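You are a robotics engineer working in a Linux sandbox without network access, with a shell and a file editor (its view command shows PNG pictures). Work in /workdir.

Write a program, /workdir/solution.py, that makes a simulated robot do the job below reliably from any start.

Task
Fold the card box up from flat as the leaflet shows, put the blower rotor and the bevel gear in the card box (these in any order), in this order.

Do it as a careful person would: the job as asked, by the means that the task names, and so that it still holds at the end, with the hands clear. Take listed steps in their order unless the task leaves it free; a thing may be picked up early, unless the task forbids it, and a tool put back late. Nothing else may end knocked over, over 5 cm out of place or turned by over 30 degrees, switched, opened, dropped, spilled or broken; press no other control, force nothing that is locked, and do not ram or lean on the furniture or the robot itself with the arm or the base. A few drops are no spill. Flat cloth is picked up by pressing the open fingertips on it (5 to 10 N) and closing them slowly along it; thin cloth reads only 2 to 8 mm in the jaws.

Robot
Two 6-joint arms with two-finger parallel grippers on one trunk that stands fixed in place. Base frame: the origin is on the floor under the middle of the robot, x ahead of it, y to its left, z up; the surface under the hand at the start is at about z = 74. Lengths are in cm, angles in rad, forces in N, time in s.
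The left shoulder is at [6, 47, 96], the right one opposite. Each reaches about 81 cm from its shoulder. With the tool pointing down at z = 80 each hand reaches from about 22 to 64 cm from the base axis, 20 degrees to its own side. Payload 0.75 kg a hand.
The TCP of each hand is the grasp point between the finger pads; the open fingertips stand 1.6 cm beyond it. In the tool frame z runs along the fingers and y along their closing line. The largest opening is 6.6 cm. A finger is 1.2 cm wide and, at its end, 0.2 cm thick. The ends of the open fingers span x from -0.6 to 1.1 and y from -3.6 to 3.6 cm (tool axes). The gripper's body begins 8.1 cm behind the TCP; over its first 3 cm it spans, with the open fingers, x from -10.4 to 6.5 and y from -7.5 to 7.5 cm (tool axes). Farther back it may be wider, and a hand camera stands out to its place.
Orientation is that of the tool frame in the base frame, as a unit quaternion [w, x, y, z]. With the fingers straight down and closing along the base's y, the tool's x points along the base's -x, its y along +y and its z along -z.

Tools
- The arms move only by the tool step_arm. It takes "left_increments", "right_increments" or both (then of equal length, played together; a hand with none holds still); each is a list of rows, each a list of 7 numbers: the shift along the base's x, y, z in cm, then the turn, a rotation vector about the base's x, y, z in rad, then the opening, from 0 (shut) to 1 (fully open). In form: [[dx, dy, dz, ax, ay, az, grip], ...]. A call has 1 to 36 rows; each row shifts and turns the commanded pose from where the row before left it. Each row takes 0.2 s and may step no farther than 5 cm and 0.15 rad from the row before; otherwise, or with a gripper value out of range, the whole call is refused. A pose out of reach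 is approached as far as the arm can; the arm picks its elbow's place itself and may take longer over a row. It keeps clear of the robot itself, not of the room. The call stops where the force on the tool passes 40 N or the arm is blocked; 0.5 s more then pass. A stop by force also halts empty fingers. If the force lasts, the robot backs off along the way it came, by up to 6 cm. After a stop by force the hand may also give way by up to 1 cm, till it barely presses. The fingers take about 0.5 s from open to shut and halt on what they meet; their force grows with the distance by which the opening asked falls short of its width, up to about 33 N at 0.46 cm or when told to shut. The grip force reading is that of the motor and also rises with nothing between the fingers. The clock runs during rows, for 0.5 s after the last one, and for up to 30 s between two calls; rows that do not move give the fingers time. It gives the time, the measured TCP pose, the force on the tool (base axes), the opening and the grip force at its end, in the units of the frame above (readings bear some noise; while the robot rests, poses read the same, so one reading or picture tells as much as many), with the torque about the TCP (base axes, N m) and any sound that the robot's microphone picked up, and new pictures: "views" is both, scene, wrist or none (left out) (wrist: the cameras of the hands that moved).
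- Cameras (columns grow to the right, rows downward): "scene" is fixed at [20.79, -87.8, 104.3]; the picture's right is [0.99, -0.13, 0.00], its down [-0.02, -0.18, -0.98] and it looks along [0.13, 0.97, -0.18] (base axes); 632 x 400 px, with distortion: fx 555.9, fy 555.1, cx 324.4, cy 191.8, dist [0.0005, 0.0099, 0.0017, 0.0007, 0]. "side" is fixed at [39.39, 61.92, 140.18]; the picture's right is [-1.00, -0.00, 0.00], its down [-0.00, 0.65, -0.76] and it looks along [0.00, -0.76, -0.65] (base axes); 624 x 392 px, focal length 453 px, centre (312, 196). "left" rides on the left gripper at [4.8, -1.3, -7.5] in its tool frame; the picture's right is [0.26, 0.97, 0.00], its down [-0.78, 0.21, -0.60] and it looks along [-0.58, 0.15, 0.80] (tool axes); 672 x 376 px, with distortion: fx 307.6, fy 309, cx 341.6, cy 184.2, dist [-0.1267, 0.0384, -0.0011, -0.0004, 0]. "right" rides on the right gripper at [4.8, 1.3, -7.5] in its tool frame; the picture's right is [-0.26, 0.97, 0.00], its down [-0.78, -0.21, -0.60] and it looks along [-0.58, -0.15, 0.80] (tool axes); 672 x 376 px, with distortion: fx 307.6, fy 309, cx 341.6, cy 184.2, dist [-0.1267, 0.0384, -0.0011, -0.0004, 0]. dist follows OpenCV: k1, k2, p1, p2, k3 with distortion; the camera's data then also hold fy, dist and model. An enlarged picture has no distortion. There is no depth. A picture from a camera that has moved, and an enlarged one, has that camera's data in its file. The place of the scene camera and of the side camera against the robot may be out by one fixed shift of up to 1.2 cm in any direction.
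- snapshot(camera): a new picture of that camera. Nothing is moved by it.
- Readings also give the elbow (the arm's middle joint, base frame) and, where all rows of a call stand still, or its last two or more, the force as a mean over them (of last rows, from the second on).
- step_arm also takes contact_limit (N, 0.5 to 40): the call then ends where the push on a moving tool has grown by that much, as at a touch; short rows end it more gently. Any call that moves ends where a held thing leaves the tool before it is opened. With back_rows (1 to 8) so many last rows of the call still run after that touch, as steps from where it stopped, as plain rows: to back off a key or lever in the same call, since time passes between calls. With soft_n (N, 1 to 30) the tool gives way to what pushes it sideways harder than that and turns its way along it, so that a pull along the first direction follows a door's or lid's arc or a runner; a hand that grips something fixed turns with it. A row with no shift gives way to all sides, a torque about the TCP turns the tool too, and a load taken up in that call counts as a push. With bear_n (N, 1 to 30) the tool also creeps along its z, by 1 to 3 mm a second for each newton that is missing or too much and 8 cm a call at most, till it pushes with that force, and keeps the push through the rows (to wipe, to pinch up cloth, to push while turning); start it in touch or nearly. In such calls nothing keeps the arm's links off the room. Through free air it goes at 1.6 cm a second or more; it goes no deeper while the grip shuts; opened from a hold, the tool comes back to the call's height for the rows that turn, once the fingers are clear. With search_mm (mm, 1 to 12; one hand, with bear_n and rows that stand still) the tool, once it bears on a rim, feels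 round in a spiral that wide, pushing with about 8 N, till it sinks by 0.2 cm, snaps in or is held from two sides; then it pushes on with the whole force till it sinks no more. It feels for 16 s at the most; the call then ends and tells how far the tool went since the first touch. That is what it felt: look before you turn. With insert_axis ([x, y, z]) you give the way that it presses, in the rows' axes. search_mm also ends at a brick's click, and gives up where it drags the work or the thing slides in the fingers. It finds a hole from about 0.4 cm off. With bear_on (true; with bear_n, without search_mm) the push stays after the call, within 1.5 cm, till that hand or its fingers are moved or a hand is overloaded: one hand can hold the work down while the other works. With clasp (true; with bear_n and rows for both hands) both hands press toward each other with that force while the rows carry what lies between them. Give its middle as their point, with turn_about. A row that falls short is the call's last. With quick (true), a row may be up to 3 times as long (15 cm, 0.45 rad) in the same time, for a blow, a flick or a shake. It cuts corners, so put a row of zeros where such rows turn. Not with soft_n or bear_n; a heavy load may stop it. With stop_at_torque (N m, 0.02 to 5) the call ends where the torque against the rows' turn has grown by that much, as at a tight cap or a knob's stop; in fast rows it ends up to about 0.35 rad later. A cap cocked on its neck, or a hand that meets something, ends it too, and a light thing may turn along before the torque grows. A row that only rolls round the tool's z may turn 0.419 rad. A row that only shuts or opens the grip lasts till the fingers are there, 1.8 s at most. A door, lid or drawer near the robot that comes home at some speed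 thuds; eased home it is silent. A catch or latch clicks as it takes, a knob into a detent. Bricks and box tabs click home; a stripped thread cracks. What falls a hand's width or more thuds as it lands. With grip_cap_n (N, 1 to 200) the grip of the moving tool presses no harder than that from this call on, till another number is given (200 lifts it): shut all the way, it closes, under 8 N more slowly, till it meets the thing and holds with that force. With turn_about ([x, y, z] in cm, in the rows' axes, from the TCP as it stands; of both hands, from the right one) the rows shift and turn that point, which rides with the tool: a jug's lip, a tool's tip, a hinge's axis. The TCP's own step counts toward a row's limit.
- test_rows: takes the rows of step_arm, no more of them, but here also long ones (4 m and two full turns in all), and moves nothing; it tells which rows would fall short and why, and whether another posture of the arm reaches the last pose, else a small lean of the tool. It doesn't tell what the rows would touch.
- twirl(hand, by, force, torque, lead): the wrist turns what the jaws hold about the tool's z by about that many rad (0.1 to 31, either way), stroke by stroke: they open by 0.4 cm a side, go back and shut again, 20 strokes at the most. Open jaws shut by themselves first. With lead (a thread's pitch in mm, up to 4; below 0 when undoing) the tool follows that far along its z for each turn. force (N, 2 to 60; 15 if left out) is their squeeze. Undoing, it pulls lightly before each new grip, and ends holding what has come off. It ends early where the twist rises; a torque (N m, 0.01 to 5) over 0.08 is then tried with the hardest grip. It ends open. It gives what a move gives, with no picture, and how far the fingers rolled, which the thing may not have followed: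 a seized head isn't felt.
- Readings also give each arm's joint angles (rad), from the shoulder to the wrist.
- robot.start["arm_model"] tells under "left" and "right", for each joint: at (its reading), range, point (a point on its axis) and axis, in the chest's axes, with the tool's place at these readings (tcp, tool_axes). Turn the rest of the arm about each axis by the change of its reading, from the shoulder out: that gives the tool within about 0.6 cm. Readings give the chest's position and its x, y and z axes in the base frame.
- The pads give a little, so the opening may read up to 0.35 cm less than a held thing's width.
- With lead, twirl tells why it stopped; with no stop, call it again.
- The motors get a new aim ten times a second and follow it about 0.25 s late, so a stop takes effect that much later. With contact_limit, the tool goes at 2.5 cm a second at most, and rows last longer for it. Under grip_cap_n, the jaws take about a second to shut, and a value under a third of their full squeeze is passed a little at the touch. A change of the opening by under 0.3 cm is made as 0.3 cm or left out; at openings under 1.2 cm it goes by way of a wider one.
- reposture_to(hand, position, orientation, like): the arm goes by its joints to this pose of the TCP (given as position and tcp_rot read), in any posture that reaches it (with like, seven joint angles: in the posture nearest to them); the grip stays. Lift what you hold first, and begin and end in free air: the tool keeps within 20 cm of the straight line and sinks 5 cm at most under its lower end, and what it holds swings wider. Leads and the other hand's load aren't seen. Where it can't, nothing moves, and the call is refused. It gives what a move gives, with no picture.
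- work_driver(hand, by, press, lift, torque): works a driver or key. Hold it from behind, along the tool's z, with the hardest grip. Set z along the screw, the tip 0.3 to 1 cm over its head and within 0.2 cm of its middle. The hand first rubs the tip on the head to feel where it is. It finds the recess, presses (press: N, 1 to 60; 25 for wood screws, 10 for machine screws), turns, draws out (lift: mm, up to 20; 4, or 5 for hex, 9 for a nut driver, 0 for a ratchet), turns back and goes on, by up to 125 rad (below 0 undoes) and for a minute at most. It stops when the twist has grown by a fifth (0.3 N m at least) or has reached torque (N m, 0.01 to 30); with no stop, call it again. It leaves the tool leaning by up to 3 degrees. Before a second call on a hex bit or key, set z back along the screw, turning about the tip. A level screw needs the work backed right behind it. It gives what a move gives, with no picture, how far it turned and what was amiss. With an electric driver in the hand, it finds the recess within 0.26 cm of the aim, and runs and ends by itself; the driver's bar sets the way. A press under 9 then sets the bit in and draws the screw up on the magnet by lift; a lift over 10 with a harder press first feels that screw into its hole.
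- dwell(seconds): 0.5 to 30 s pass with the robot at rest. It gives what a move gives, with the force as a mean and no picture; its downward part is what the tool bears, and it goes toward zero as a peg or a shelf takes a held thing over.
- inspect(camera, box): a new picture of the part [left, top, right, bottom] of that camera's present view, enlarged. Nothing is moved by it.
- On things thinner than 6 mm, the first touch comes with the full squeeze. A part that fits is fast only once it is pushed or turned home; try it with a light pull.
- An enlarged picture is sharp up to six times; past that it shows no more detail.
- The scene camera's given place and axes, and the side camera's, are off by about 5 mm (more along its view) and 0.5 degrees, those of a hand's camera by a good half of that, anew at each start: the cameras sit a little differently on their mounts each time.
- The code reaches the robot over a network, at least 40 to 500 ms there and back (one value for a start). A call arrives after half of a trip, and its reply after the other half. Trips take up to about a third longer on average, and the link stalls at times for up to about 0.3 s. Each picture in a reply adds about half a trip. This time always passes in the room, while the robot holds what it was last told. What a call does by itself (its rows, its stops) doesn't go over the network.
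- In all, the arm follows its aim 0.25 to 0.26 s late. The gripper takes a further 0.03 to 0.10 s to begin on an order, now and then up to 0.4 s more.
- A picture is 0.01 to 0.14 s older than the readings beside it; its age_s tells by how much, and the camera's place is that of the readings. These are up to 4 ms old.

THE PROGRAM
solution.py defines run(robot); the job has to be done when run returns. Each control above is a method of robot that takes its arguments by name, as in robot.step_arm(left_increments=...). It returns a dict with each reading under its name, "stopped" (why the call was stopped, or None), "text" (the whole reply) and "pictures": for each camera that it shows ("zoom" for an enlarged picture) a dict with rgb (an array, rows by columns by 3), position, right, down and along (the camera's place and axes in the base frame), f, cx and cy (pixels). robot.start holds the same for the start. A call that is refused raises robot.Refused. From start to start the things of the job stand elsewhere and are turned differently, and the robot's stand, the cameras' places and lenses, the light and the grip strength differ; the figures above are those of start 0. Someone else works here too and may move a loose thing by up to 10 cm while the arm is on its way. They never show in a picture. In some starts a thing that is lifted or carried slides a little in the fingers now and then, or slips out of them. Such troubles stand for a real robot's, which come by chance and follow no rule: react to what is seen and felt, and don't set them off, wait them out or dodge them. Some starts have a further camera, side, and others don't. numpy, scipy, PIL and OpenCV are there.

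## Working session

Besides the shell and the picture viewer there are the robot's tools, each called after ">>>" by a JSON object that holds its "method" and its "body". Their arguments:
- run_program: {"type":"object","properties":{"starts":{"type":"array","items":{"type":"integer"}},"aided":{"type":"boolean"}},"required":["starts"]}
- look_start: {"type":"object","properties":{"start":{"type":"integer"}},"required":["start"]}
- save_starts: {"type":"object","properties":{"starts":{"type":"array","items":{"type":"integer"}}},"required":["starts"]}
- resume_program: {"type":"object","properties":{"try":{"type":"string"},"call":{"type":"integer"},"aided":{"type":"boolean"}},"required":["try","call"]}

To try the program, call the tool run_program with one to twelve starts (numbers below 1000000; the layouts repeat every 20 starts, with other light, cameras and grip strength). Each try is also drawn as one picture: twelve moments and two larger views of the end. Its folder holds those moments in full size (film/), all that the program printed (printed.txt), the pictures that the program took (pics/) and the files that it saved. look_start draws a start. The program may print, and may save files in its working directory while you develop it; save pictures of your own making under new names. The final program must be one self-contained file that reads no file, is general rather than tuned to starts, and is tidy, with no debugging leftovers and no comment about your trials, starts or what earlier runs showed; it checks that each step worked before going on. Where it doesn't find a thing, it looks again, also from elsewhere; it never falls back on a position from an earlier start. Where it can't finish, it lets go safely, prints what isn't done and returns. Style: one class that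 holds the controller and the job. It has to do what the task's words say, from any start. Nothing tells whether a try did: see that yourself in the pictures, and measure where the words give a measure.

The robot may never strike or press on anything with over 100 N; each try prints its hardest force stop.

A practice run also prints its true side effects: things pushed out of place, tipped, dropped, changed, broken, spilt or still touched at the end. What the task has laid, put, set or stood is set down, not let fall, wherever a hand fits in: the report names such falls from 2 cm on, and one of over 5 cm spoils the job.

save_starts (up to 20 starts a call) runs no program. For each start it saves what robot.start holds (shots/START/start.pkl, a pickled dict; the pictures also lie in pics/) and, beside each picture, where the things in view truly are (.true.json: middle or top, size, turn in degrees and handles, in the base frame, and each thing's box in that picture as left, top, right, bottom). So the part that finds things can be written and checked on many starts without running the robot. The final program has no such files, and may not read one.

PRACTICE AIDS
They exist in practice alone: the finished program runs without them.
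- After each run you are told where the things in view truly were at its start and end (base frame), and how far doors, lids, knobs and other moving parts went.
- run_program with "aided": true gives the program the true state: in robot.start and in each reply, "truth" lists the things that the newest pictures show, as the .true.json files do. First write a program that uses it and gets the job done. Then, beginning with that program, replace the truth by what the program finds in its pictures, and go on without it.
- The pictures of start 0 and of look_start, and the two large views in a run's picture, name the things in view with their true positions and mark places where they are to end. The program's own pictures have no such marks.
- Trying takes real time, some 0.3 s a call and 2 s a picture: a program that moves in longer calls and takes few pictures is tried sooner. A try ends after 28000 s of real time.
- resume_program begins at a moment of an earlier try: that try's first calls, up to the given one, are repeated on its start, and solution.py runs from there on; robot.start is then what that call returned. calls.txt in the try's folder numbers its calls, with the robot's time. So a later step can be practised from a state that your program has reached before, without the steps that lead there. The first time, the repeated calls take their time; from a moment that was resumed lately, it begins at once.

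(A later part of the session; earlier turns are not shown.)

View /workdir/v/a.png

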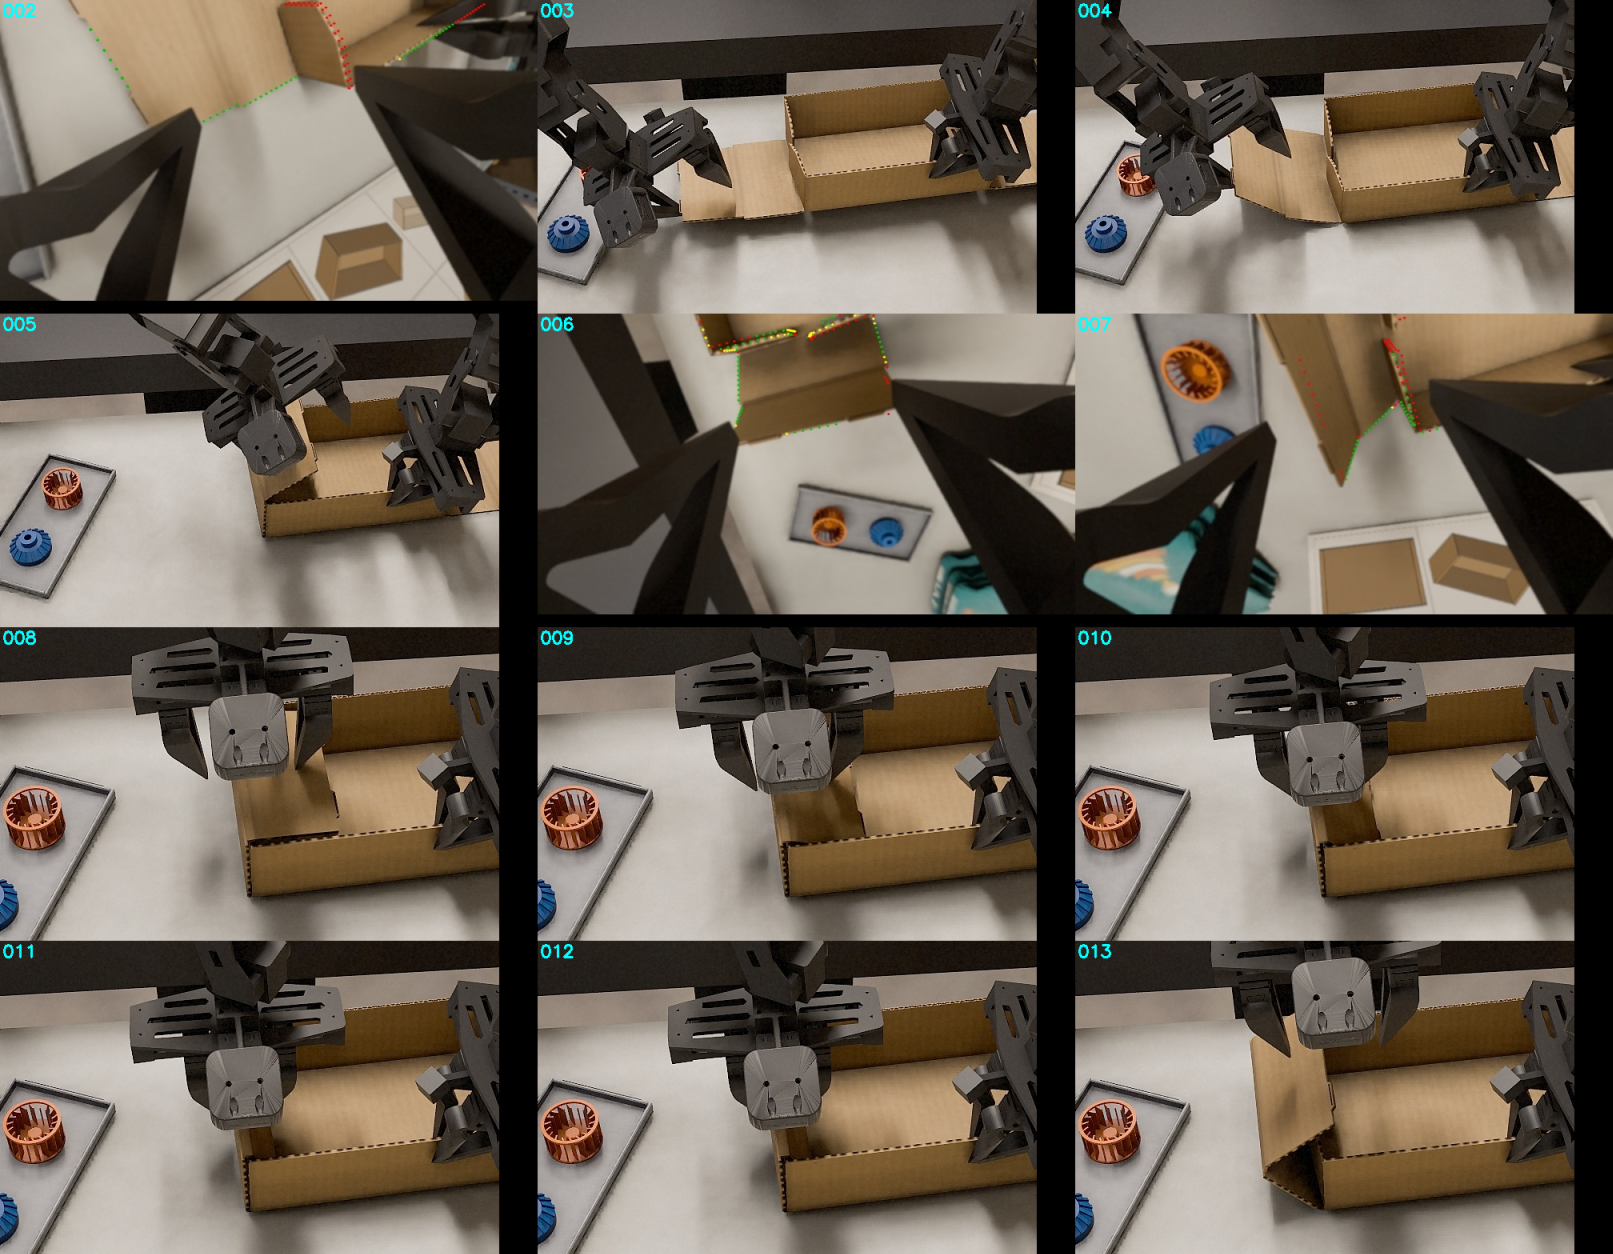

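```bash
cd /workdir && ls && wc -l *.py *.sh && cat ctl.py
```

```text
__pycache__
cal.py
cal2.py
cal3.py
cat.py
ctl.py
ctl_old.py
dbg.py
draw.py
e1.py
e10.py
e11.py
e12.py
e13.py
e14.py
e15.py
e16.py
e17.py
e18.py
e19.py
e2.py
e20.py
e21.py
e22.py
e23.py
e24.py
e25.py
e26.py
e27.py
e28.py
e29.py
e3.py
e30.py
e31.py
e32.py
e33.py
e4.py
e5.py
e6.py
e7.py
e8.py
e9.py
fing.py
job.py
job_old1.py
job_old2.py
job_old3.py
kin.py
last.sh
lay.py
lib.py
mk.sh
mont.py
off.py
pics
rect.py
runs
shots
solution.py
start0
t1.py
t2.py
t3.py
t4.py
t5.py
t6.py
t7.py
t8.py
v
vis.py
    38 cal.py
    21 cal2.py
    18 cal3.py
     8 cat.py
   214 ctl.py
   140 ctl_old.py
    66 dbg.py
    14 draw.py
    19 e1.py
    23 e10.py
    16 e11.py
    19 e12.py
    26 e13.py
    36 e14.py
    33 e15.py
    14 e16.py
    22 e17.py
    18 e18.py
    26 e19.py
    30 e2.py
    29 e20.py
    12 e21.py
    16 e22.py
    19 e23.py
    17 e24.py
    15 e25.py
     5 e26.py
    16 e27.py
    15 e28.py
     6 e29.py
    27 e3.py
     5 e30.py
     8 e31.py
     8 e32.py
     8 e33.py
    30 e4.py
    24 e5.py
    12 e6.py
    10 e7.py
    24 e8.py
    23 e9.py
    46 fing.py
   383 job.py
   200 job_old1.py
   155 job_old2.py
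   349 job_old3.py
    26 kin.py
    37 lay.py
    91 lib.py
    11 mont.py
     6 off.py
    14 rect.py
  1005 solution.py
    14 t1.py
    12 t2.py
    18 t3.py
    15 t4.py
    16 t5.py
     7 t6.py
    17 t7.py
     9 t8.py
   332 vis.py
    12 last.sh
     9 mk.sh
  3914 total


DOWN = np.diag([-1.0, 1.0, -1.0])
JOINTS = [0, 1, 3, 4, 5, 6]
PLAY = np.array([4.5, 11.0, 8.5, 2.5, 2.5, 5.5]) * 1e-3
SAG = np.array([0, 0.62, 0, 0.5, 0.4, 0]) * 1e-3
GIVE = 1 / np.array([6500, 28000, 16000, 2500, 2500, 1300])
RADII = (40, 30, 20, 14, 10, 6, 4, 3)
MOST_LEAD = np.array([1.1, 1.1, 1.1, 0.022, 0.022, 0.022])


class Trouble(Exception):
    """A step did not work."""


class Control:
    def __init__(self, robot):
        self.robot = robot
        self.reading = robot.start
        self.aim, self.grip, self.offset, self.twist, self.camera, self.doubt = {}, {}, {}, {}, {}, {}
        self.push, self.sense, self.ahead = {}, {}, {}
        self.home = {hand: self.joints(hand) for hand in HANDS}
        self.box, self.angles = np.zeros(3), np.zeros(13)
        for hand, side in zip(HANDS, (-1, 1)):
            self.aim[hand] = self.read(hand)
            self.grip[hand], self.push[hand], self.sense[hand] = 1.0, np.zeros(3), np.zeros(6)
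            self.ahead[hand] = self.lead(hand, self.joints(hand))
            self.offset[hand], self.twist[hand], self.doubt[hand] = np.zeros(3), np.eye(3), (0, 0, 0.5, 4, 4, 4)
            view = View(robot.start["pictures"][hand])
            axes = self.read(hand)[1].T @ view.axes
            self.camera[hand] = find_mount(view, np.array([4.8, 1.3 * side, -7.5]), axes, self.opening(hand)), axes

    def note(self, *words):
        pass

    # ---- Where things are ----

    def read(self, hand):
        return np.array(self.reading[hand + "_position"], float), from_quaternion(self.reading[hand + "_tcp_rot"])

    def corrected(self, hand, pose):
        return pose[0] + pose[1] @ TIP + self.offset[hand], self.twist[hand] @ pose[1]

    def pose(self, hand):
        """The point between the fingertips and the tool's axes, as they truly are."""
        return self.corrected(hand, self.read(hand))

    def target(self, hand):
        """The same for the pose that the hand was last sent to."""
        return self.corrected(hand, self.aim[hand])

    def opening(self, hand):
        return float(self.reading[hand + "_opening"])

    def force(self, hand):
        return np.array(self.reading[hand + "_ft_force"], float)

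    def frame(self):
        return turn(EZ, self.box[2])

    def world(self, point):
        return self.frame() @ np.asarray(point, float) + [self.box[0], self.box[1], TABLE]

    def local(self, point):
        return self.frame().T @ (point - [self.box[0], self.box[1], TABLE])

    # ---- Moving ----

    def joints(self, hand):
        return np.array(self.reading[hand + "_joint angles"], float)[JOINTS]

    def chain(self, hand, joints):
        """The TCP, the tool's axes and the Jacobian at these joint angles."""
        model = self.robot.start["arm_model"][hand]
        rotation, shift = np.array(self.reading["chest axes"]).T, np.array(self.reading["chest position"], float)
        points, axes = [], []
        for k, angle in zip(JOINTS, joints):
            point, axis = np.array(model["point"][k]), unit(model["axis"][k])
            points.append(rotation @ point + shift)
            axes.append(rotation @ axis)
            r = from_rotvec(axis * (angle - model["at"][k]))
            shift, rotation = shift + rotation @ (point - r @ point), rotation @ r
        position = rotation @ model["tcp"] + shift
        return position, rotation @ np.transpose(model["tool_axes"]), np.c_[np.cross(axes, position - points), axes].T

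    def solve(self, hand, joints, position, axes, rounds=2):
        for _ in range(rounds):
            now, now_axes, jacobian = self.chain(hand, joints)
            weighted = jacobian * [[1], [1], [1], [20], [20], [20]]
            miss = np.r_[position - now, 20 * rotvec(axes @ now_axes.T)]
            joints = joints + np.clip(np.linalg.solve(weighted.T @ weighted + 0.5 * np.eye(6), weighted.T @ miss), -0.4, 0.4)
        return joints

    def reaches(self, hand, point, axes, margin=0.04):
        """Whether the arm can take this pose with its joints inside their ranges and the elbow still bent."""
        axes = self.twist[hand].T @ axes
        position = point - self.offset[hand] - axes @ TIP
        joints = self.home[hand]
        start, start_axes, _ = self.chain(hand, joints)
        swing = rotvec(axes @ start_axes.T)
        for t in np.linspace(1 / 8, 1, 8):
            joints = self.solve(hand, joints, start + (position - start) * t, from_rotvec(swing * t) @ start_axes, 3)
        low, high = np.array(self.robot.start["arm_model"][hand]["range"])[JOINTS].T
        return (np.linalg.norm(self.chain(hand, joints)[0] - position) < 0.1
                and (joints > low + margin).all() and (joints < high - margin).all())

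    def lead(self, hand, joints):
        """How far the command must lie from a pose, given the joints' friction and sag and the wanted push."""
        position, axes, jacobian = self.chain(hand, joints)
        load = jacobian.T @ np.r_[self.push[hand], np.cross(axes @ TIP, self.push[hand])]
        ahead, ahead_axes, _ = self.chain(hand, joints + PLAY * self.sense[hand] + SAG * jacobian[2] + GIVE * load)
        return np.r_[ahead - position, rotvec(ahead_axes @ axes.T)]

    def rows(self, hand, path):
        """Command rows that take a hand along a list of (TCP, tool axes, grip, push)."""
        position, axes = self.aim[hand]
        joints = self.solve(hand, self.joints(hand), position, axes)
        rows = []
        for next_position, next_axes, self.grip[hand], self.push[hand] in path:
            before, joints = joints, self.solve(hand, joints, next_position, next_axes)
            self.sense[hand] = np.clip(self.sense[hand] + (joints - before) / 0.0015, -1, 1)
            lead = self.ahead[hand] + np.clip(self.lead(hand, joints) - self.ahead[hand], -MOST_LEAD, MOST_LEAD)
            swing = from_rotvec(lead[3:]) @ next_axes @ axes.T @ from_rotvec(-self.ahead[hand][3:])
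            shift = next_position - position + lead[:3] - self.ahead[hand][:3]
            rows.append([*map(float, shift), *map(float, rotvec(swing)), self.grip[hand]])
            position, axes, self.ahead[hand] = next_position, next_axes, lead
        self.aim[hand] = position, axes
        return rows

    def move(self, speed=3.0, spin=0.11, rebase=True, **ways):
        """Send hands through lists of (fingertip point, tool axes, grip, push); None or nothing keeps what was."""
        options = {k: ways.pop(k) for k in list(ways) if k not in HANDS}
        paths = {hand: [] for hand in ways}
        state = {hand: (*self.target(hand), self.grip[hand], self.push[hand]) for hand in ways}
        for leg in range(max(map(len, ways.values()))):
            goals = {hand: [old if new is None else new for old, new in itertools.zip_longest(state[hand], way[min(leg, len(way) - 1)])]
                     for hand, way in ways.items()}
            swings = {hand: rotvec(goals[hand][1] @ state[hand][1].T) for hand in ways}
            count = max(math.ceil(max(np.linalg.norm(goals[hand][0] - state[hand][0]) / speed, np.linalg.norm(swings[hand]) / spin,
                                      np.linalg.norm(goals[hand][3] - state[hand][3]) / 6, 1)) for hand in ways)
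            for hand, t in itertools.product(ways, np.arange(1, count + 1) / count):
                (point, axes, _, push), goal = state[hand], goals[hand]
                axes = self.twist[hand].T @ from_rotvec(swings[hand] * t) @ axes
                position = point + (goal[0] - point) * t - self.offset[hand] - axes @ TIP
                paths[hand].append((position, axes, float(np.clip(goal[2], 0, 1)), push + (goal[3] - push) * t))
            state = goals
        for first in range(0, max(map(len, paths.values())), 36):
            rows = {hand + "_increments": self.rows(hand, path[first:first + 36]) for hand, path in paths.items()}
            self.reading = self.robot.step_arm(**rows, **options)
            self.heard(self.reading)
            if self.reading["stopped"]:
                for hand in HANDS:
                    self.push[hand], self.aim[hand] = np.zeros(3), self.read(hand)
                    self.ahead[hand] = self.lead(hand, self.joints(hand))
                raise Trouble("a move was stopped")
        if rebase:
            for hand in ways:
                self.aim[hand] = self.read(hand)
        if max(map(float, re.findall(r"short by ([0-9.]+) cm", self.reading["text"])), default=0) > 1:
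            raise Trouble("a pose was out of reach")

    def anchor(self, hand, axes=1):
        """Take the place where a pressing hand has stuck as its aim, along these axes. Returns how far off it was."""
        miss = (self.pose(hand)[0] - self.target(hand)[0]) * axes
        self.aim[hand] = self.aim[hand][0] + miss, self.aim[hand][1]
        self.ahead[hand] = self.ahead[hand] - np.r_[miss, 0, 0, 0]
        return np.linalg.norm(miss)

    def heard(self, reply):
        pass

    def go(self, hand, point=None, axes=None, grip=None, push=None, **options):
        return self.move(**{hand: [(point, axes, grip, push)]}, **options)

    def nudge(self, hand, shift, **options):
        return self.go(hand, self.target(hand)[0] + shift, **options)

    def settle(self, hand, point, axes, tolerance=0.15, tries=3):
        """Go to a pose in free air, and correct what is left."""
        for _ in range(tries):
            now, now_axes = self.pose(hand)
            if np.linalg.norm(point - now) < tolerance and np.linalg.norm(rotvec(axes @ now_axes.T)) < 0.01:
                return
            self.go(hand, point, axes)

    # ---- Looking ----

    def hand_view(self, hand, picture=None):
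        view = View(picture or self.robot.snapshot(camera=hand)["pictures"][hand])
        point, axes = self.pose(hand)
        view.mount(hand, point - axes @ TIP, axes, *self.camera[hand], self.opening(hand))
        return view

    def look(self, hand, box_sd=(0.7, 0.7, 2), loose=None, guesses=({},)):
        """Update the box's pose, the loose hinges' angles and the hand's own error from its camera.

        Each guess names other angles that hinges may have; the one that suits the picture best is kept.
        """
        self.offset[hand] = self.offset[hand] / 2
        seen = self.hand_view(hand)
        angle_sd = np.zeros(13)
        angle_sd[list(loose or {})] = list((loose or {}).values())
        self.before_fit(seen, box_sd, angle_sd)
        fits = []
        for guess in guesses:
            view, angles = copy.copy(seen), self.angles.copy()
            angles[list(guess)] = list(guess.values())
            box, angles, _, share, count = fit_box([view], self.box, angles, box_sd, angle_sd, [self.doubt[hand]], RADII)
            fits.append((*mismatch(view, box, angles), count, box, angles, view))
        wrong, _, count, self.box, self.angles, view = min(fits, key=lambda fit: fit[0] + fit[1])
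        self.offset[hand] = self.offset[hand] + view.pivot - seen.pivot
        self.twist[hand] = view.axes @ seen.axes.T @ self.twist[hand]
        self.doubt[hand] = (0, 0, 0.25, 1, 1, 0.5)
        self.after_fit(view, [fit[:3] for fit in fits])
```

```bash
cd /workdir && cat job.py
```

```text
NO_PUSH = np.zeros(3)
WALL_LENGTH, WALL_MOMENT = 6.25, 30.0
FLAP_LENGTH, FLAP_MOMENT = 12.97, 18.0


def sin(degrees):
    return math.sin(math.radians(degrees))


def cos(degrees):
    return math.cos(math.radians(degrees))


def rest_after(peak):
    """The angle to which a crease springs back from this fold, once it has been held."""
    return 0.6 * peak


def other(hand):
    return HANDS[hand == "left"]


def own_side(hand):
    return 1 if hand == "left" else -1


class Job(Dbg):
    def tool(self, yaw=0.0, lean_x=0.0, lean_y=0.0, swing=0.0):
        """Tool axes: fingers down, turned by yaw, the wrist tipped toward the box's +x and +y."""
        return self.frame() @ turn(EZ, swing) @ turn(EY, lean_x) @ turn(EX, -lean_y) @ turn(EZ, yaw) @ DOWN

    def by_finger(self, point, axes, side, opening=OPEN):
        """Where the hand must be for the lowest corner of its finger on this side to be at a point of the box's frame."""
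        across = axes[:, 1] * np.sign(axes[:, 1] @ self.frame() @ side)
        return self.world(point) + 0.5 * abs(axes[2, 0]) * EZ - across * opening / 2

    def on_panel(self, index, point, changes=None):
        """Where a point of the flat blank is, in the box's frame, with these hinge angles changed."""
        angles = self.angles.copy()
        angles[list(changes or {})] = list((changes or {}).values())
        rotations, shifts = place_panels((0, 0, 0), angles)
        return rotations[index] @ point + shifts[index] - TABLE * EZ

    def first_reachable(self, hand, points, choices):
        """The first of these sets of arguments of tool() with which the hand reaches all these points."""
        for choice in choices:
            if all(self.reaches(hand, self.world(point), self.tool(*choice)) for point in points):
                self.note('axes', hand, choice)
                return choice
        raise Trouble("the card lies out of reach")

    def travel(self, hand, point, axes, grip, height=12):
        """Up, across and down."""
        start, start_axes = self.target(hand)
        high = [np.r_[p[:2], max(p[2], TABLE + height)] for p in (start, point)]
        halfway = [((high[0] + high[1]) / 2, DOWN)] if np.linalg.norm(rotvec(axes @ start_axes.T)) > 2.2 else []
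        self.move(**{hand: [(None, None, None, NO_PUSH), (high[0],), *halfway, (high[1], axes, grip), (point,)]})

    def withdraw(self, hand, distance=22):
        """Lift a hand off the box and take it to its own side."""
        side = own_side(hand)
        self.travel(hand, self.world([0, distance * side, 16]), self.tool(90 * side, 0, 15 * side), 1)

    def bear(self, newtons, *hands):
        """From just over the card, put the fingertips down and keep them pressing."""
        self.move(rebase=False, **{hand: [(self.target(hand)[0] - 0.9 * EZ,), (None, None, None, -newtons * EZ)] for hand in hands})
        for _ in range(3):
            if max([self.anchor(hand, EZ) for hand in hands]) < 0.1:
                break
            self.move(rebase=False, **{hand: [()] for hand in hands})

    def hover(self, hand, spots, least, most=37, grip=0.0):
        """Bring a hand over the first of these spots that it can press on, leaning away from the other hand."""
        s = own_side(hand)
        for spot in spots:
            choices = [(90 * s, 0, lean * s, 1.5 * (lean - least) * s) for lean in range(least, most + 1, 3)]
            try:
                choice = self.first_reachable(hand, [[*spot, -3], [spot[0] + 2, spot[1], -3], [*spot, 9]], choices)
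            except Trouble:
                continue
            self.travel(hand, self.world([*spot, 9]), self.tool(*choice), 1, 9)
            self.look(hand)
            axes = self.tool(*choice)
            self.go(hand, self.by_finger([*spot, 7], axes, EX, 0), axes, grip)
            self.go(hand, self.by_finger([*spot, 1.3], axes, EX, 0), axes, grip)
            return
        raise Trouble("the card lies out of reach")

    def hold(self, hand, spots, least=28, most=37, grip=0.0, firm=False):
        self.hover(hand, spots, least, most, grip)
        self.clamp(hand) if firm else self.bear(12, hand)
        self.show(hand, 'hold')

    def clamp(self, hand):
        """From just over the card, press it down firmly. The reading holds the joints' friction as well."""
        self.bear(17, hand)
        for _ in range(3):
            lack = 25 - self.force(hand)[2]
            if abs(lack) < 2.5:
                break
            self.go(hand, push=self.push[hand] - np.clip(lack, -6, 6) * EZ, rebase=False)
        self.show(hand, 'clamp %s' % self.push[hand])

    def ease(self, *hands, height=1.0):
        self.move(**{hand: [(None, None, None, NO_PUSH), (self.target(hand)[0] + height * EZ,)] for hand in hands})

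    def shift(self, hand, goal):
        """Move the card with the hand that holds it down."""
        self.drag(goal, hand)
        self.ease(hand)
        self.bear(12, hand)

    def drag(self, goal, *hands):
        """Drag the card to a new pose under the fingertips that press on it; it takes two hands to turn it."""
        spots = {hand: self.local(self.pose(hand)[0]) for hand in hands}
        start, ways = self.box.copy(), {hand: [] for hand in hands}
        change = (np.array(goal) - start) * [1, 1, len(hands) > 1]
        if np.linalg.norm(change * [1, 1, 0.25]) < 1.3:
            return
        for t in np.linspace(0, 1, 5):
            self.box = start + change * t + np.r_[0.6 * unit(change[:2]), 0] * t
            for hand in hands:
                ways[hand].append(self.world(spots[hand]) * [1, 1, 0] + self.target(hand)[0] * EZ)
        self.move(speed=0.9, rebase=False, **{
            hand: [(None, None, None, -10 * EZ)] + [(b, None, None, 3.3 * unit(b - a) - 10 * EZ) for a, b in zip(way, way[1:])]
            + [(), (None, None, None, -10 * EZ)] for hand, way in ways.items()})
        self.box = start + change
        for hand in hands:
            self.anchor(hand)
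            self.show(hand, 'slid %s' % self.box)

    def slide(self, goal):
        for _ in range(3):
            self.hover("left", [(0, 7)], 13)
            self.hover("right", [(0, -7), (0, -14), (0, -20)], 19, 31)
            self.bear(10, *HANDS)
            self.drag(goal, *HANDS)
            self.move(**{hand: [(None, None, None, NO_PUSH), (self.target(hand)[0] + 9 * EZ,), (None, None, 1)] for hand in HANDS})
            self.look("left", (1.5, 1.5, 4))
            if np.linalg.norm((goal - self.box) * [1, 1, 0.3]) < 2:
                return
        raise Trouble("the card would not slide into place")

    def scoop(self, hand, hinge, out, length, choice, top, newtons, lift):
        """Catch a flat panel's edge with one finger's tip and turn it up, so that it springs back to a gap over the table."""
        def at(radius, height):
            return self.by_finger([*hinge, height] + out * radius, self.tool(*choice), out)

        self.travel(hand, at(length - 1, 8), self.tool(*choice), 1, 9)
        self.look(hand, (1, 1, 3))
        self.go(hand, at(length + 0.45, 3), self.tool(*choice))
        axes, inward, holder = self.tool(*choice), -self.frame() @ out, other(hand)
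        down = self.push[holder] * EZ
        self.settle(hand, at(length + 0.45, 0.6), axes)
        self.move(rebase=False, **{hand: [(at(length + 0.45, 0), axes), (None, None, None, -7 * EZ)]})
        floor = (self.pose(hand)[0] - at(0, 0))[2]
        pushes = [newtons * n * inward - d * EZ for n, d in ((0.5, 9), (1, 9), (1, 7), (1, 5), (1, 3), (1, 1))]
        way = [(at(length, floor), None, None, push) for push in pushes]
        for a in np.array([2, 5, 9, 14, 20, 26, 32, 38, 44, 50, 56]) * top / 56:
            radial, tangent = inward * cos(a) - EZ * sin(a), inward * sin(a) + EZ * cos(a)
            way.append((at(length * cos(a), floor + length * sin(a)), None, None,
                        newtons * min(1, 1.25 - a / 80) * radial + lift * min(a / 10, 1) * tangent))
        back = [(None, None, None, down - 0.6 * step[3] * [1, 1, 0]) for step in way]
        self.fine(hand, way, back)
        self.show(hand, 'up')
        self.move(rebase=False, **{hand: [(at(length + 1, length * sin(top)), None, None, NO_PUSH), (at(length + 1.5, 7),)],
                                   holder: [(None, None, None, down)]})
        self.aim[hand] = self.read(hand)

    def sweep(self, hand, hinge, out, length, moment, choice, start, peak, loose):
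        """Put one finger under a panel's raised edge and carry the panel round its crease."""
        holder = other(hand)
        down = self.push[holder] * EZ

        def at(radius, height):
            return self.by_finger([*hinge, HALF_CARD + height] + out * radius, self.tool(*choice), out)

        def carrying(a, gap=-0.25):
            if a > 75:
                return at((length - 1.35) * cos(a) + 0.15 * sin(a), (length - 1.35) * sin(a) - 0.15 * cos(a))
            below = min(1.35, length * sin(a) - 0.15)
            return at(length * cos(a) - below * 0.25 + gap, length * sin(a) - below)

        def bend(angles, shares):
            pushes = [share * moment / (length - 1.35 * (a > 75)) * (EZ * cos(a) - self.frame() @ out * sin(a))
                      for a, share in zip(angles, shares)]
            self.move(speed=1.2, rebase=False, **{
                hand: [(carrying(a), None, None, push) for a, push in zip(angles, pushes)],
                holder: [(None, None, None, down - 0.8 * push * [1, 1, 0]) for push in pushes]})
            self.show(hand, angles[-1]); log('     miss',self.frame().T@(self.pose(hand)[0]-self.target(hand)[0]),self.frame().T@(self.pose(holder)[0]-self.target(holder)[0]))

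        self.travel(hand, carrying(start(), 0.8) + 7 * EZ, self.tool(*choice), 1, 7)
        self.look(hand, loose=loose)
        self.go(hand, carrying(start(), 0.8) + 3 * EZ, self.tool(*choice))
        self.settle(hand, carrying(start(), 0.8), self.tool(*choice))
        angles = np.linspace(start(), peak, 18)
        for part in np.array_split(angles, 3):
            bend(part, np.minimum((part - angles[0]) / 25, 1))
        self.keep(14); self.show(hand, 'held')
        rest = rest_after(peak)
        bend(np.linspace(peak, rest, 7), np.linspace(0.8, 0, 7))
        self.move(**{hand: [(carrying(rest - 12, 1), None, None, NO_PUSH), (carrying(rest - 12, 1) + 4 * EZ,)]})

    def keep(self, seconds):
        """Hold a fold: the longer a crease is held, the less it springs back."""
        self.reading = self.robot.dwell(seconds=seconds)
        self.heard(self.reading)

    def wall_tool(self, side, points, lean_x, lean_y):
        return self.first_reachable("left", points, [(yaw, lean_x * side, lean) for lean in (lean_y, lean_y + 10) for yaw in (90, 80, 70, 60)])

    def open_wall(self, side):
        index = wall(side)
        for _ in range(5):
            choice = self.wall_tool(side, [[10.2 * side, -9.3, 1], [6 * side, -9.3, 4], [11 * side, -9.3, 7]], 9, 8)
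            self.scoop("left", (6.65 * side, -9.3), side * EX, WALL_LENGTH, choice, 56, 10, 3)
            self.look("left", (0.7, 0.7, 3), {index: 8}, [{index: a} for a in (2, 14, 26)])
            self.show("left", 'scooped')
            if self.angles[index] > 9:
                return
        raise Trouble("a long wall would not come up")

    def raise_wall(self, side):
        index = wall(side)
        choice = self.wall_tool(side, [[10.5 * side, -2.5, 1], [3 * side, -2.5, 6], [-1.5 * side, -2.5, 2]], 14, 12)
        self.sweep("left", (6.65 * side, -2.5), side * EX, WALL_LENGTH, WALL_MOMENT, choice, lambda: self.angles[index], 145, {index: 3})
        ears = [ear(side, end) for end in (-1, 1)]
        self.look("left", (1, 1, 4), {index: 6, **dict.fromkeys(ears, 3)}, [{}, {index: 60}, {index: 85, **dict.fromkeys(ears, -8)}])
        self.show("left", 'swept')

    def view_end(self, end, side, loose, guesses=({},)):
        """Look at one end of the box from above."""
        hand, spot = HANDS[end < 0], [3 * side, (8 if side else 13) * end, 17]
        choice = self.first_reachable(hand, [spot, [0, 6 * end, 17]], [(90 * end, 0, lean * end) for lean in range(12, 40, 4)])
        self.travel(hand, self.world(spot), self.tool(*choice), 1)
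        self.look(hand, (1, 1, 3), loose, guesses)

    def fold_ear(self, side, end, peak=136):
        """Push an ear round its crease with one fingertip, low down and near its end, so that its wall stays put."""
        hand, index = HANDS[end < 0], ear(side, end)

        def arc(angle):
            reach = np.interp(angle, (0, 70), (5.1, 4.6))
            return self.on_panel(index, [8.2 * side, (10.5 + reach) * end, 0], {index: angle, wall(side): 85})

        def at(angle, opening, newtons):
            axes = self.tool(choice[0], side * np.interp(angle, (20, 110), (8, -12)), *choice[2:])
            push = newtons * self.frame() @ unit(arc(angle + 1) - arc(angle))
            return self.by_finger(arc(angle), axes, side * EX, opening), axes, opening / OPEN, push

        def ahead(angle):
            return at(angle, np.interp(angle, (0, 50, 90, 112), (5, 2.4, 2.4, 0)), 2 * (angle > -10))

        choice = self.first_reachable(hand, [arc(90), arc(peak) + [1, -1.5 * end, 0]],
                                      [((102 - lean) * end, -12 * side, lean * end, (lean - 12) * end) for lean in range(12, 40, 4)])
        start, axes, grip, _ = ahead(-28)
        self.travel(hand, start + 7 * EZ, axes, grip)
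        self.go(hand, start, speed=2)
        self.show(hand, 'beside')
        for part in np.array_split(np.linspace(-16, peak, 16), 4):
            self.move(rebase=False, **{hand: [ahead(a) for a in part]}); self.show(hand, part[-1])
        self.keep(10); self.show(hand, 'held')
        self.move(**{hand: [at(a, 0, 0) for a in np.linspace(peak - 15, 65, 5)]})
        self.view_end(end, side, {wall(side): 4, index: 8}, [{index: a} for a in (0, 45, 85)])
        self.show(hand, 'ear')

    def flap_edge(self, end):
        """The free edge of an end flap, in the box's frame."""
        return self.on_panel(outer(end) + 2, [0, 23.77 * end, HALF_CARD])

    def flap_tool(self, end, points, least):
        return self.first_reachable(HANDS[end < 0], points, [(0, 0, lean * end) for lean in range(least, least + 13, 3)])

    def square_wall(self, hand, side):
        """Push a long wall that has sagged outward upright again."""
        s = own_side(hand)
        choice = self.first_reachable(hand, [[3 * side, 7 * s, 3], [6 * side, 7 * s, 9]], [(90 * s, 0, lean * s) for lean in range(18, 40, 3)])
        axes = self.tool(*choice)
        start, end = (self.by_finger([x * side, 7 * s, 4], axes, side * EX) for x in (9.6, 6.75))
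        self.travel(hand, start, axes, 1, 9)
        self.go(hand, end, push=-1.5 * side * self.frame() @ EX, speed=1, rebase=False); self.show(hand, 'square')
        self.keep(2); self.show(hand, 'square')
        self.move(**{hand: [((start + end) / 2, None, None, NO_PUSH), (start + 5 * EZ,)]}); self.show(hand, 'squared')

    def grasp_wall(self, hand, side):
        """Take a long wall between the fingers, upright, and keep the box down on the table by it."""
        s = own_side(hand)
        spot = np.array([6.85 * side, 3.5 * s, 3.2])
        choice = self.first_reachable(hand, [spot, spot + 9 * EZ], [(90 * s, side, lean * s) for lean in range(18, 35, 4)])
        self.travel(hand, self.world(spot + [-2 * side, 0, 9]), self.tool(*choice), 1)
        self.look(hand, (1, 1, 3), {wall(1): 2, wall(-1): 2})
        axes = self.tool(*choice)
        self.move(**{hand: [(self.world(spot) - 5 * axes[:, 2], axes, 0.6), (self.world(spot),), (None, None, 0), ()]})
        self.show(hand, 'pinched')

    def on_flap(self, end, rise, roll, distance=22.2):
        """A point on the underside of a flap's last panel, with the flap raised and its top rolled by these angles."""
        index = outer(end)
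        return self.on_panel(index + 2, [0, distance * end, 0], {index: rise, index + 1: 0.5 * roll, index + 2: 0.5 * roll})

    def crease_flap(self, end, side, lift=3.0):
        """Lift the box a little by its wall, put a finger under the flap, raise the flap and bend its top over."""
        hand, index, holder = HANDS[end < 0], outer(end), HANDS[end > 0]
        choice, held = (0, 0, 35 * end), self.target(holder)[0]

        def at(point):
            return self.by_finger(point + [3 * side, 0, 0], self.tool(*choice), end * EY), self.tool(*choice), 1

        def carrying(rise, roll):
            slope = max(rise + roll, 55)
            return self.on_flap(end, rise, roll, 23.77) - 2 * np.array([0, end * cos(slope), sin(slope)])

        def bend(states, newtons):
            way = [(*at(carrying(*state)), newtons * self.frame() @ unit(carrying(*np.add(state, 1)) - carrying(*state))) for state in states]
            self.fine(hand, way, [(None, None, None, -7 * EZ - 0.8 * step[3] * [1, 1, 0]) for step in way], 2)

        self.travel(hand, *at(np.array([0, 23 * end, 8])), 8)
        self.look(hand, (0.5, 0.5, 1))
        self.move(**{hand: [at(np.array([0, 25 * end, 3])), at(np.array([0, 25 * end, 1.2]))]}); self.show(hand, 'beside')
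        self.go(holder, held + lift * EZ, speed=1); self.show(holder, 'lifted')
        self.go(hand, *at(carrying(0, 0) + (lift - 0.2) * EZ), speed=1); self.show(hand, 'under')
        self.zoom('side', self.world([0, 10 * end, 4]), 18)
        steps = np.linspace(0, 1, 7)[1:]
        self.move(rebase=False, **{hand: [(*at(carrying(30 * t, 0) + lift * (1 - t) * EZ), 1.5 * t * EZ) for t in steps],
                                   holder: [(held + lift * (1 - t) * EZ, None, None, -7 * t * EZ) for t in steps]})
        self.show(hand, 'lowered'); self.show(holder)
        self.zoom('side', self.world([0, 10 * end, 4]), 18)
        bend(((38, 4), (48, 8), (58, 13), (68, 20), (78, 30), (85, 43), (88, 58), (88, 72)), 2.5)
        self.keep(5); self.show(hand, 'held')
        self.zoom('side', self.world([0, 10 * end, 4]), 18)
        bend(((78, 62), (64, 50), (50, 38), (42, 28)), 0)
        self.move(**{hand: [(self.world([0, 17 * end, 15]),)]})
        self.view_end(end, 0, {index: 5, index + 1: 4, index + 2: 4}, [{index: a, index + 1: b, index + 2: b} for a, b in ((0, 0), (15, 3), (50, 20))])
        self.show(hand, 'creased')

    def carry(self, hand, goal):
        """Slide the box to this place by the wall that the hand holds."""
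        shift = np.r_[goal - self.box[:2], 0]
        point = self.target(hand)[0]
        self.move(speed=1.5, rebase=False, **{hand: [(None, None, None, NO_PUSH), (point + shift,), (None, None, None, -7 * EZ)]})
        self.box[:2] = goal
        self.show(hand, 'carried')

    def fine(self, hand, way, back, n=1):
        for k in range(0, len(way), n):
            self.move(rebase=False, **{hand: way[k:k+n], other(hand): back[k:k+n]}); d = self.frame().T @ (self.pose(hand)[0] - self.target(hand)[0])
            log('   miss', d, (self.frame().T @ self.force(hand)).round(), self.local(self.pose(hand)[0]), self.ang())

    def roll_flap(self, end):
        """Push the flap over the ears with the inner finger, then pinch the doubled wall till its tabs click."""
        hand, index = HANDS[end < 0], outer(end)
        choice = self.flap_tool(end, [[0, 8 * end, 7], [0, 9 * end, 2]], 3)

        def at(point, opening):
            axes = self.tool(*choice)
            return self.by_finger(point, axes, -end * EY, opening), axes, opening / OPEN

        def face(rise, roll):
            return self.on_flap(end, rise, roll, 22.0)

        def way(states):
            steps = []
            for rise, roll in states:
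                opening = OPEN if roll < 105 else np.interp(roll, (105, 170), (12.5, 11.3)) - face(rise, roll)[1] * end
                steps.append((*at(face(rise, roll), min(opening, OPEN)), 4 * self.frame() @ unit(face(rise, roll + 1) - face(rise, roll))))
            return steps

        self.travel(hand, self.world([0, 15 * end, 14]), self.tool(*choice), 1)
        self.look(hand, (1, 1, 3), {index: 4, index + 1: 4, index + 2: 3})
        self.go(hand, *at(self.flap_edge(end) + [0, 1.8 * end, 3], OPEN))
        self.go(hand, *at(self.flap_edge(end) + [0, 1.8 * end, -1.6], OPEN))
        for states in (((55, 50), (63, 64)), ((70, 78), (78, 88)), ((83, 96), (86, 104)), ((87, 114), (87, 124)), ((87, 134), (87, 144)), ((88, 154), (88, 164))):
            self.move(speed=1.0, rebase=False, **{hand: way(states)}); self.show(hand, 'roll %s' % (states[-1],)); log('     miss',self.frame().T@(self.pose(hand)[0]-self.target(hand)[0]))
            if states[-1][1] > 100: self.zoom('side', self.world([0, 10 * end, 4]), 12)
        self.mark('roll%d' % end)
        self.go(hand, self.world([0, 10.3 * end, 2.2]), self.tool(*choice), 1.6 / OPEN, NO_PUSH, rebase=False); self.show(hand, 'pinch')
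        self.go(hand, self.world([0, 10.45 * end, 2.2]), None, 0, rebase=False, grip_cap_n=20); self.show(hand, 'shut')
        self.keep(2); self.show(hand, 'shut')
        self.zoom('side', self.world([0, 10 * end, 4]), 12)
        self.move(**{hand: [(None, None, 0.7), (), (self.world([0, 9.5 * end, 10]),), (None, None, 1)]}, grip_cap_n=200); self.show(hand, 'off')
        self.zoom('side', self.world([0, 10 * end, 4]), 12)
```

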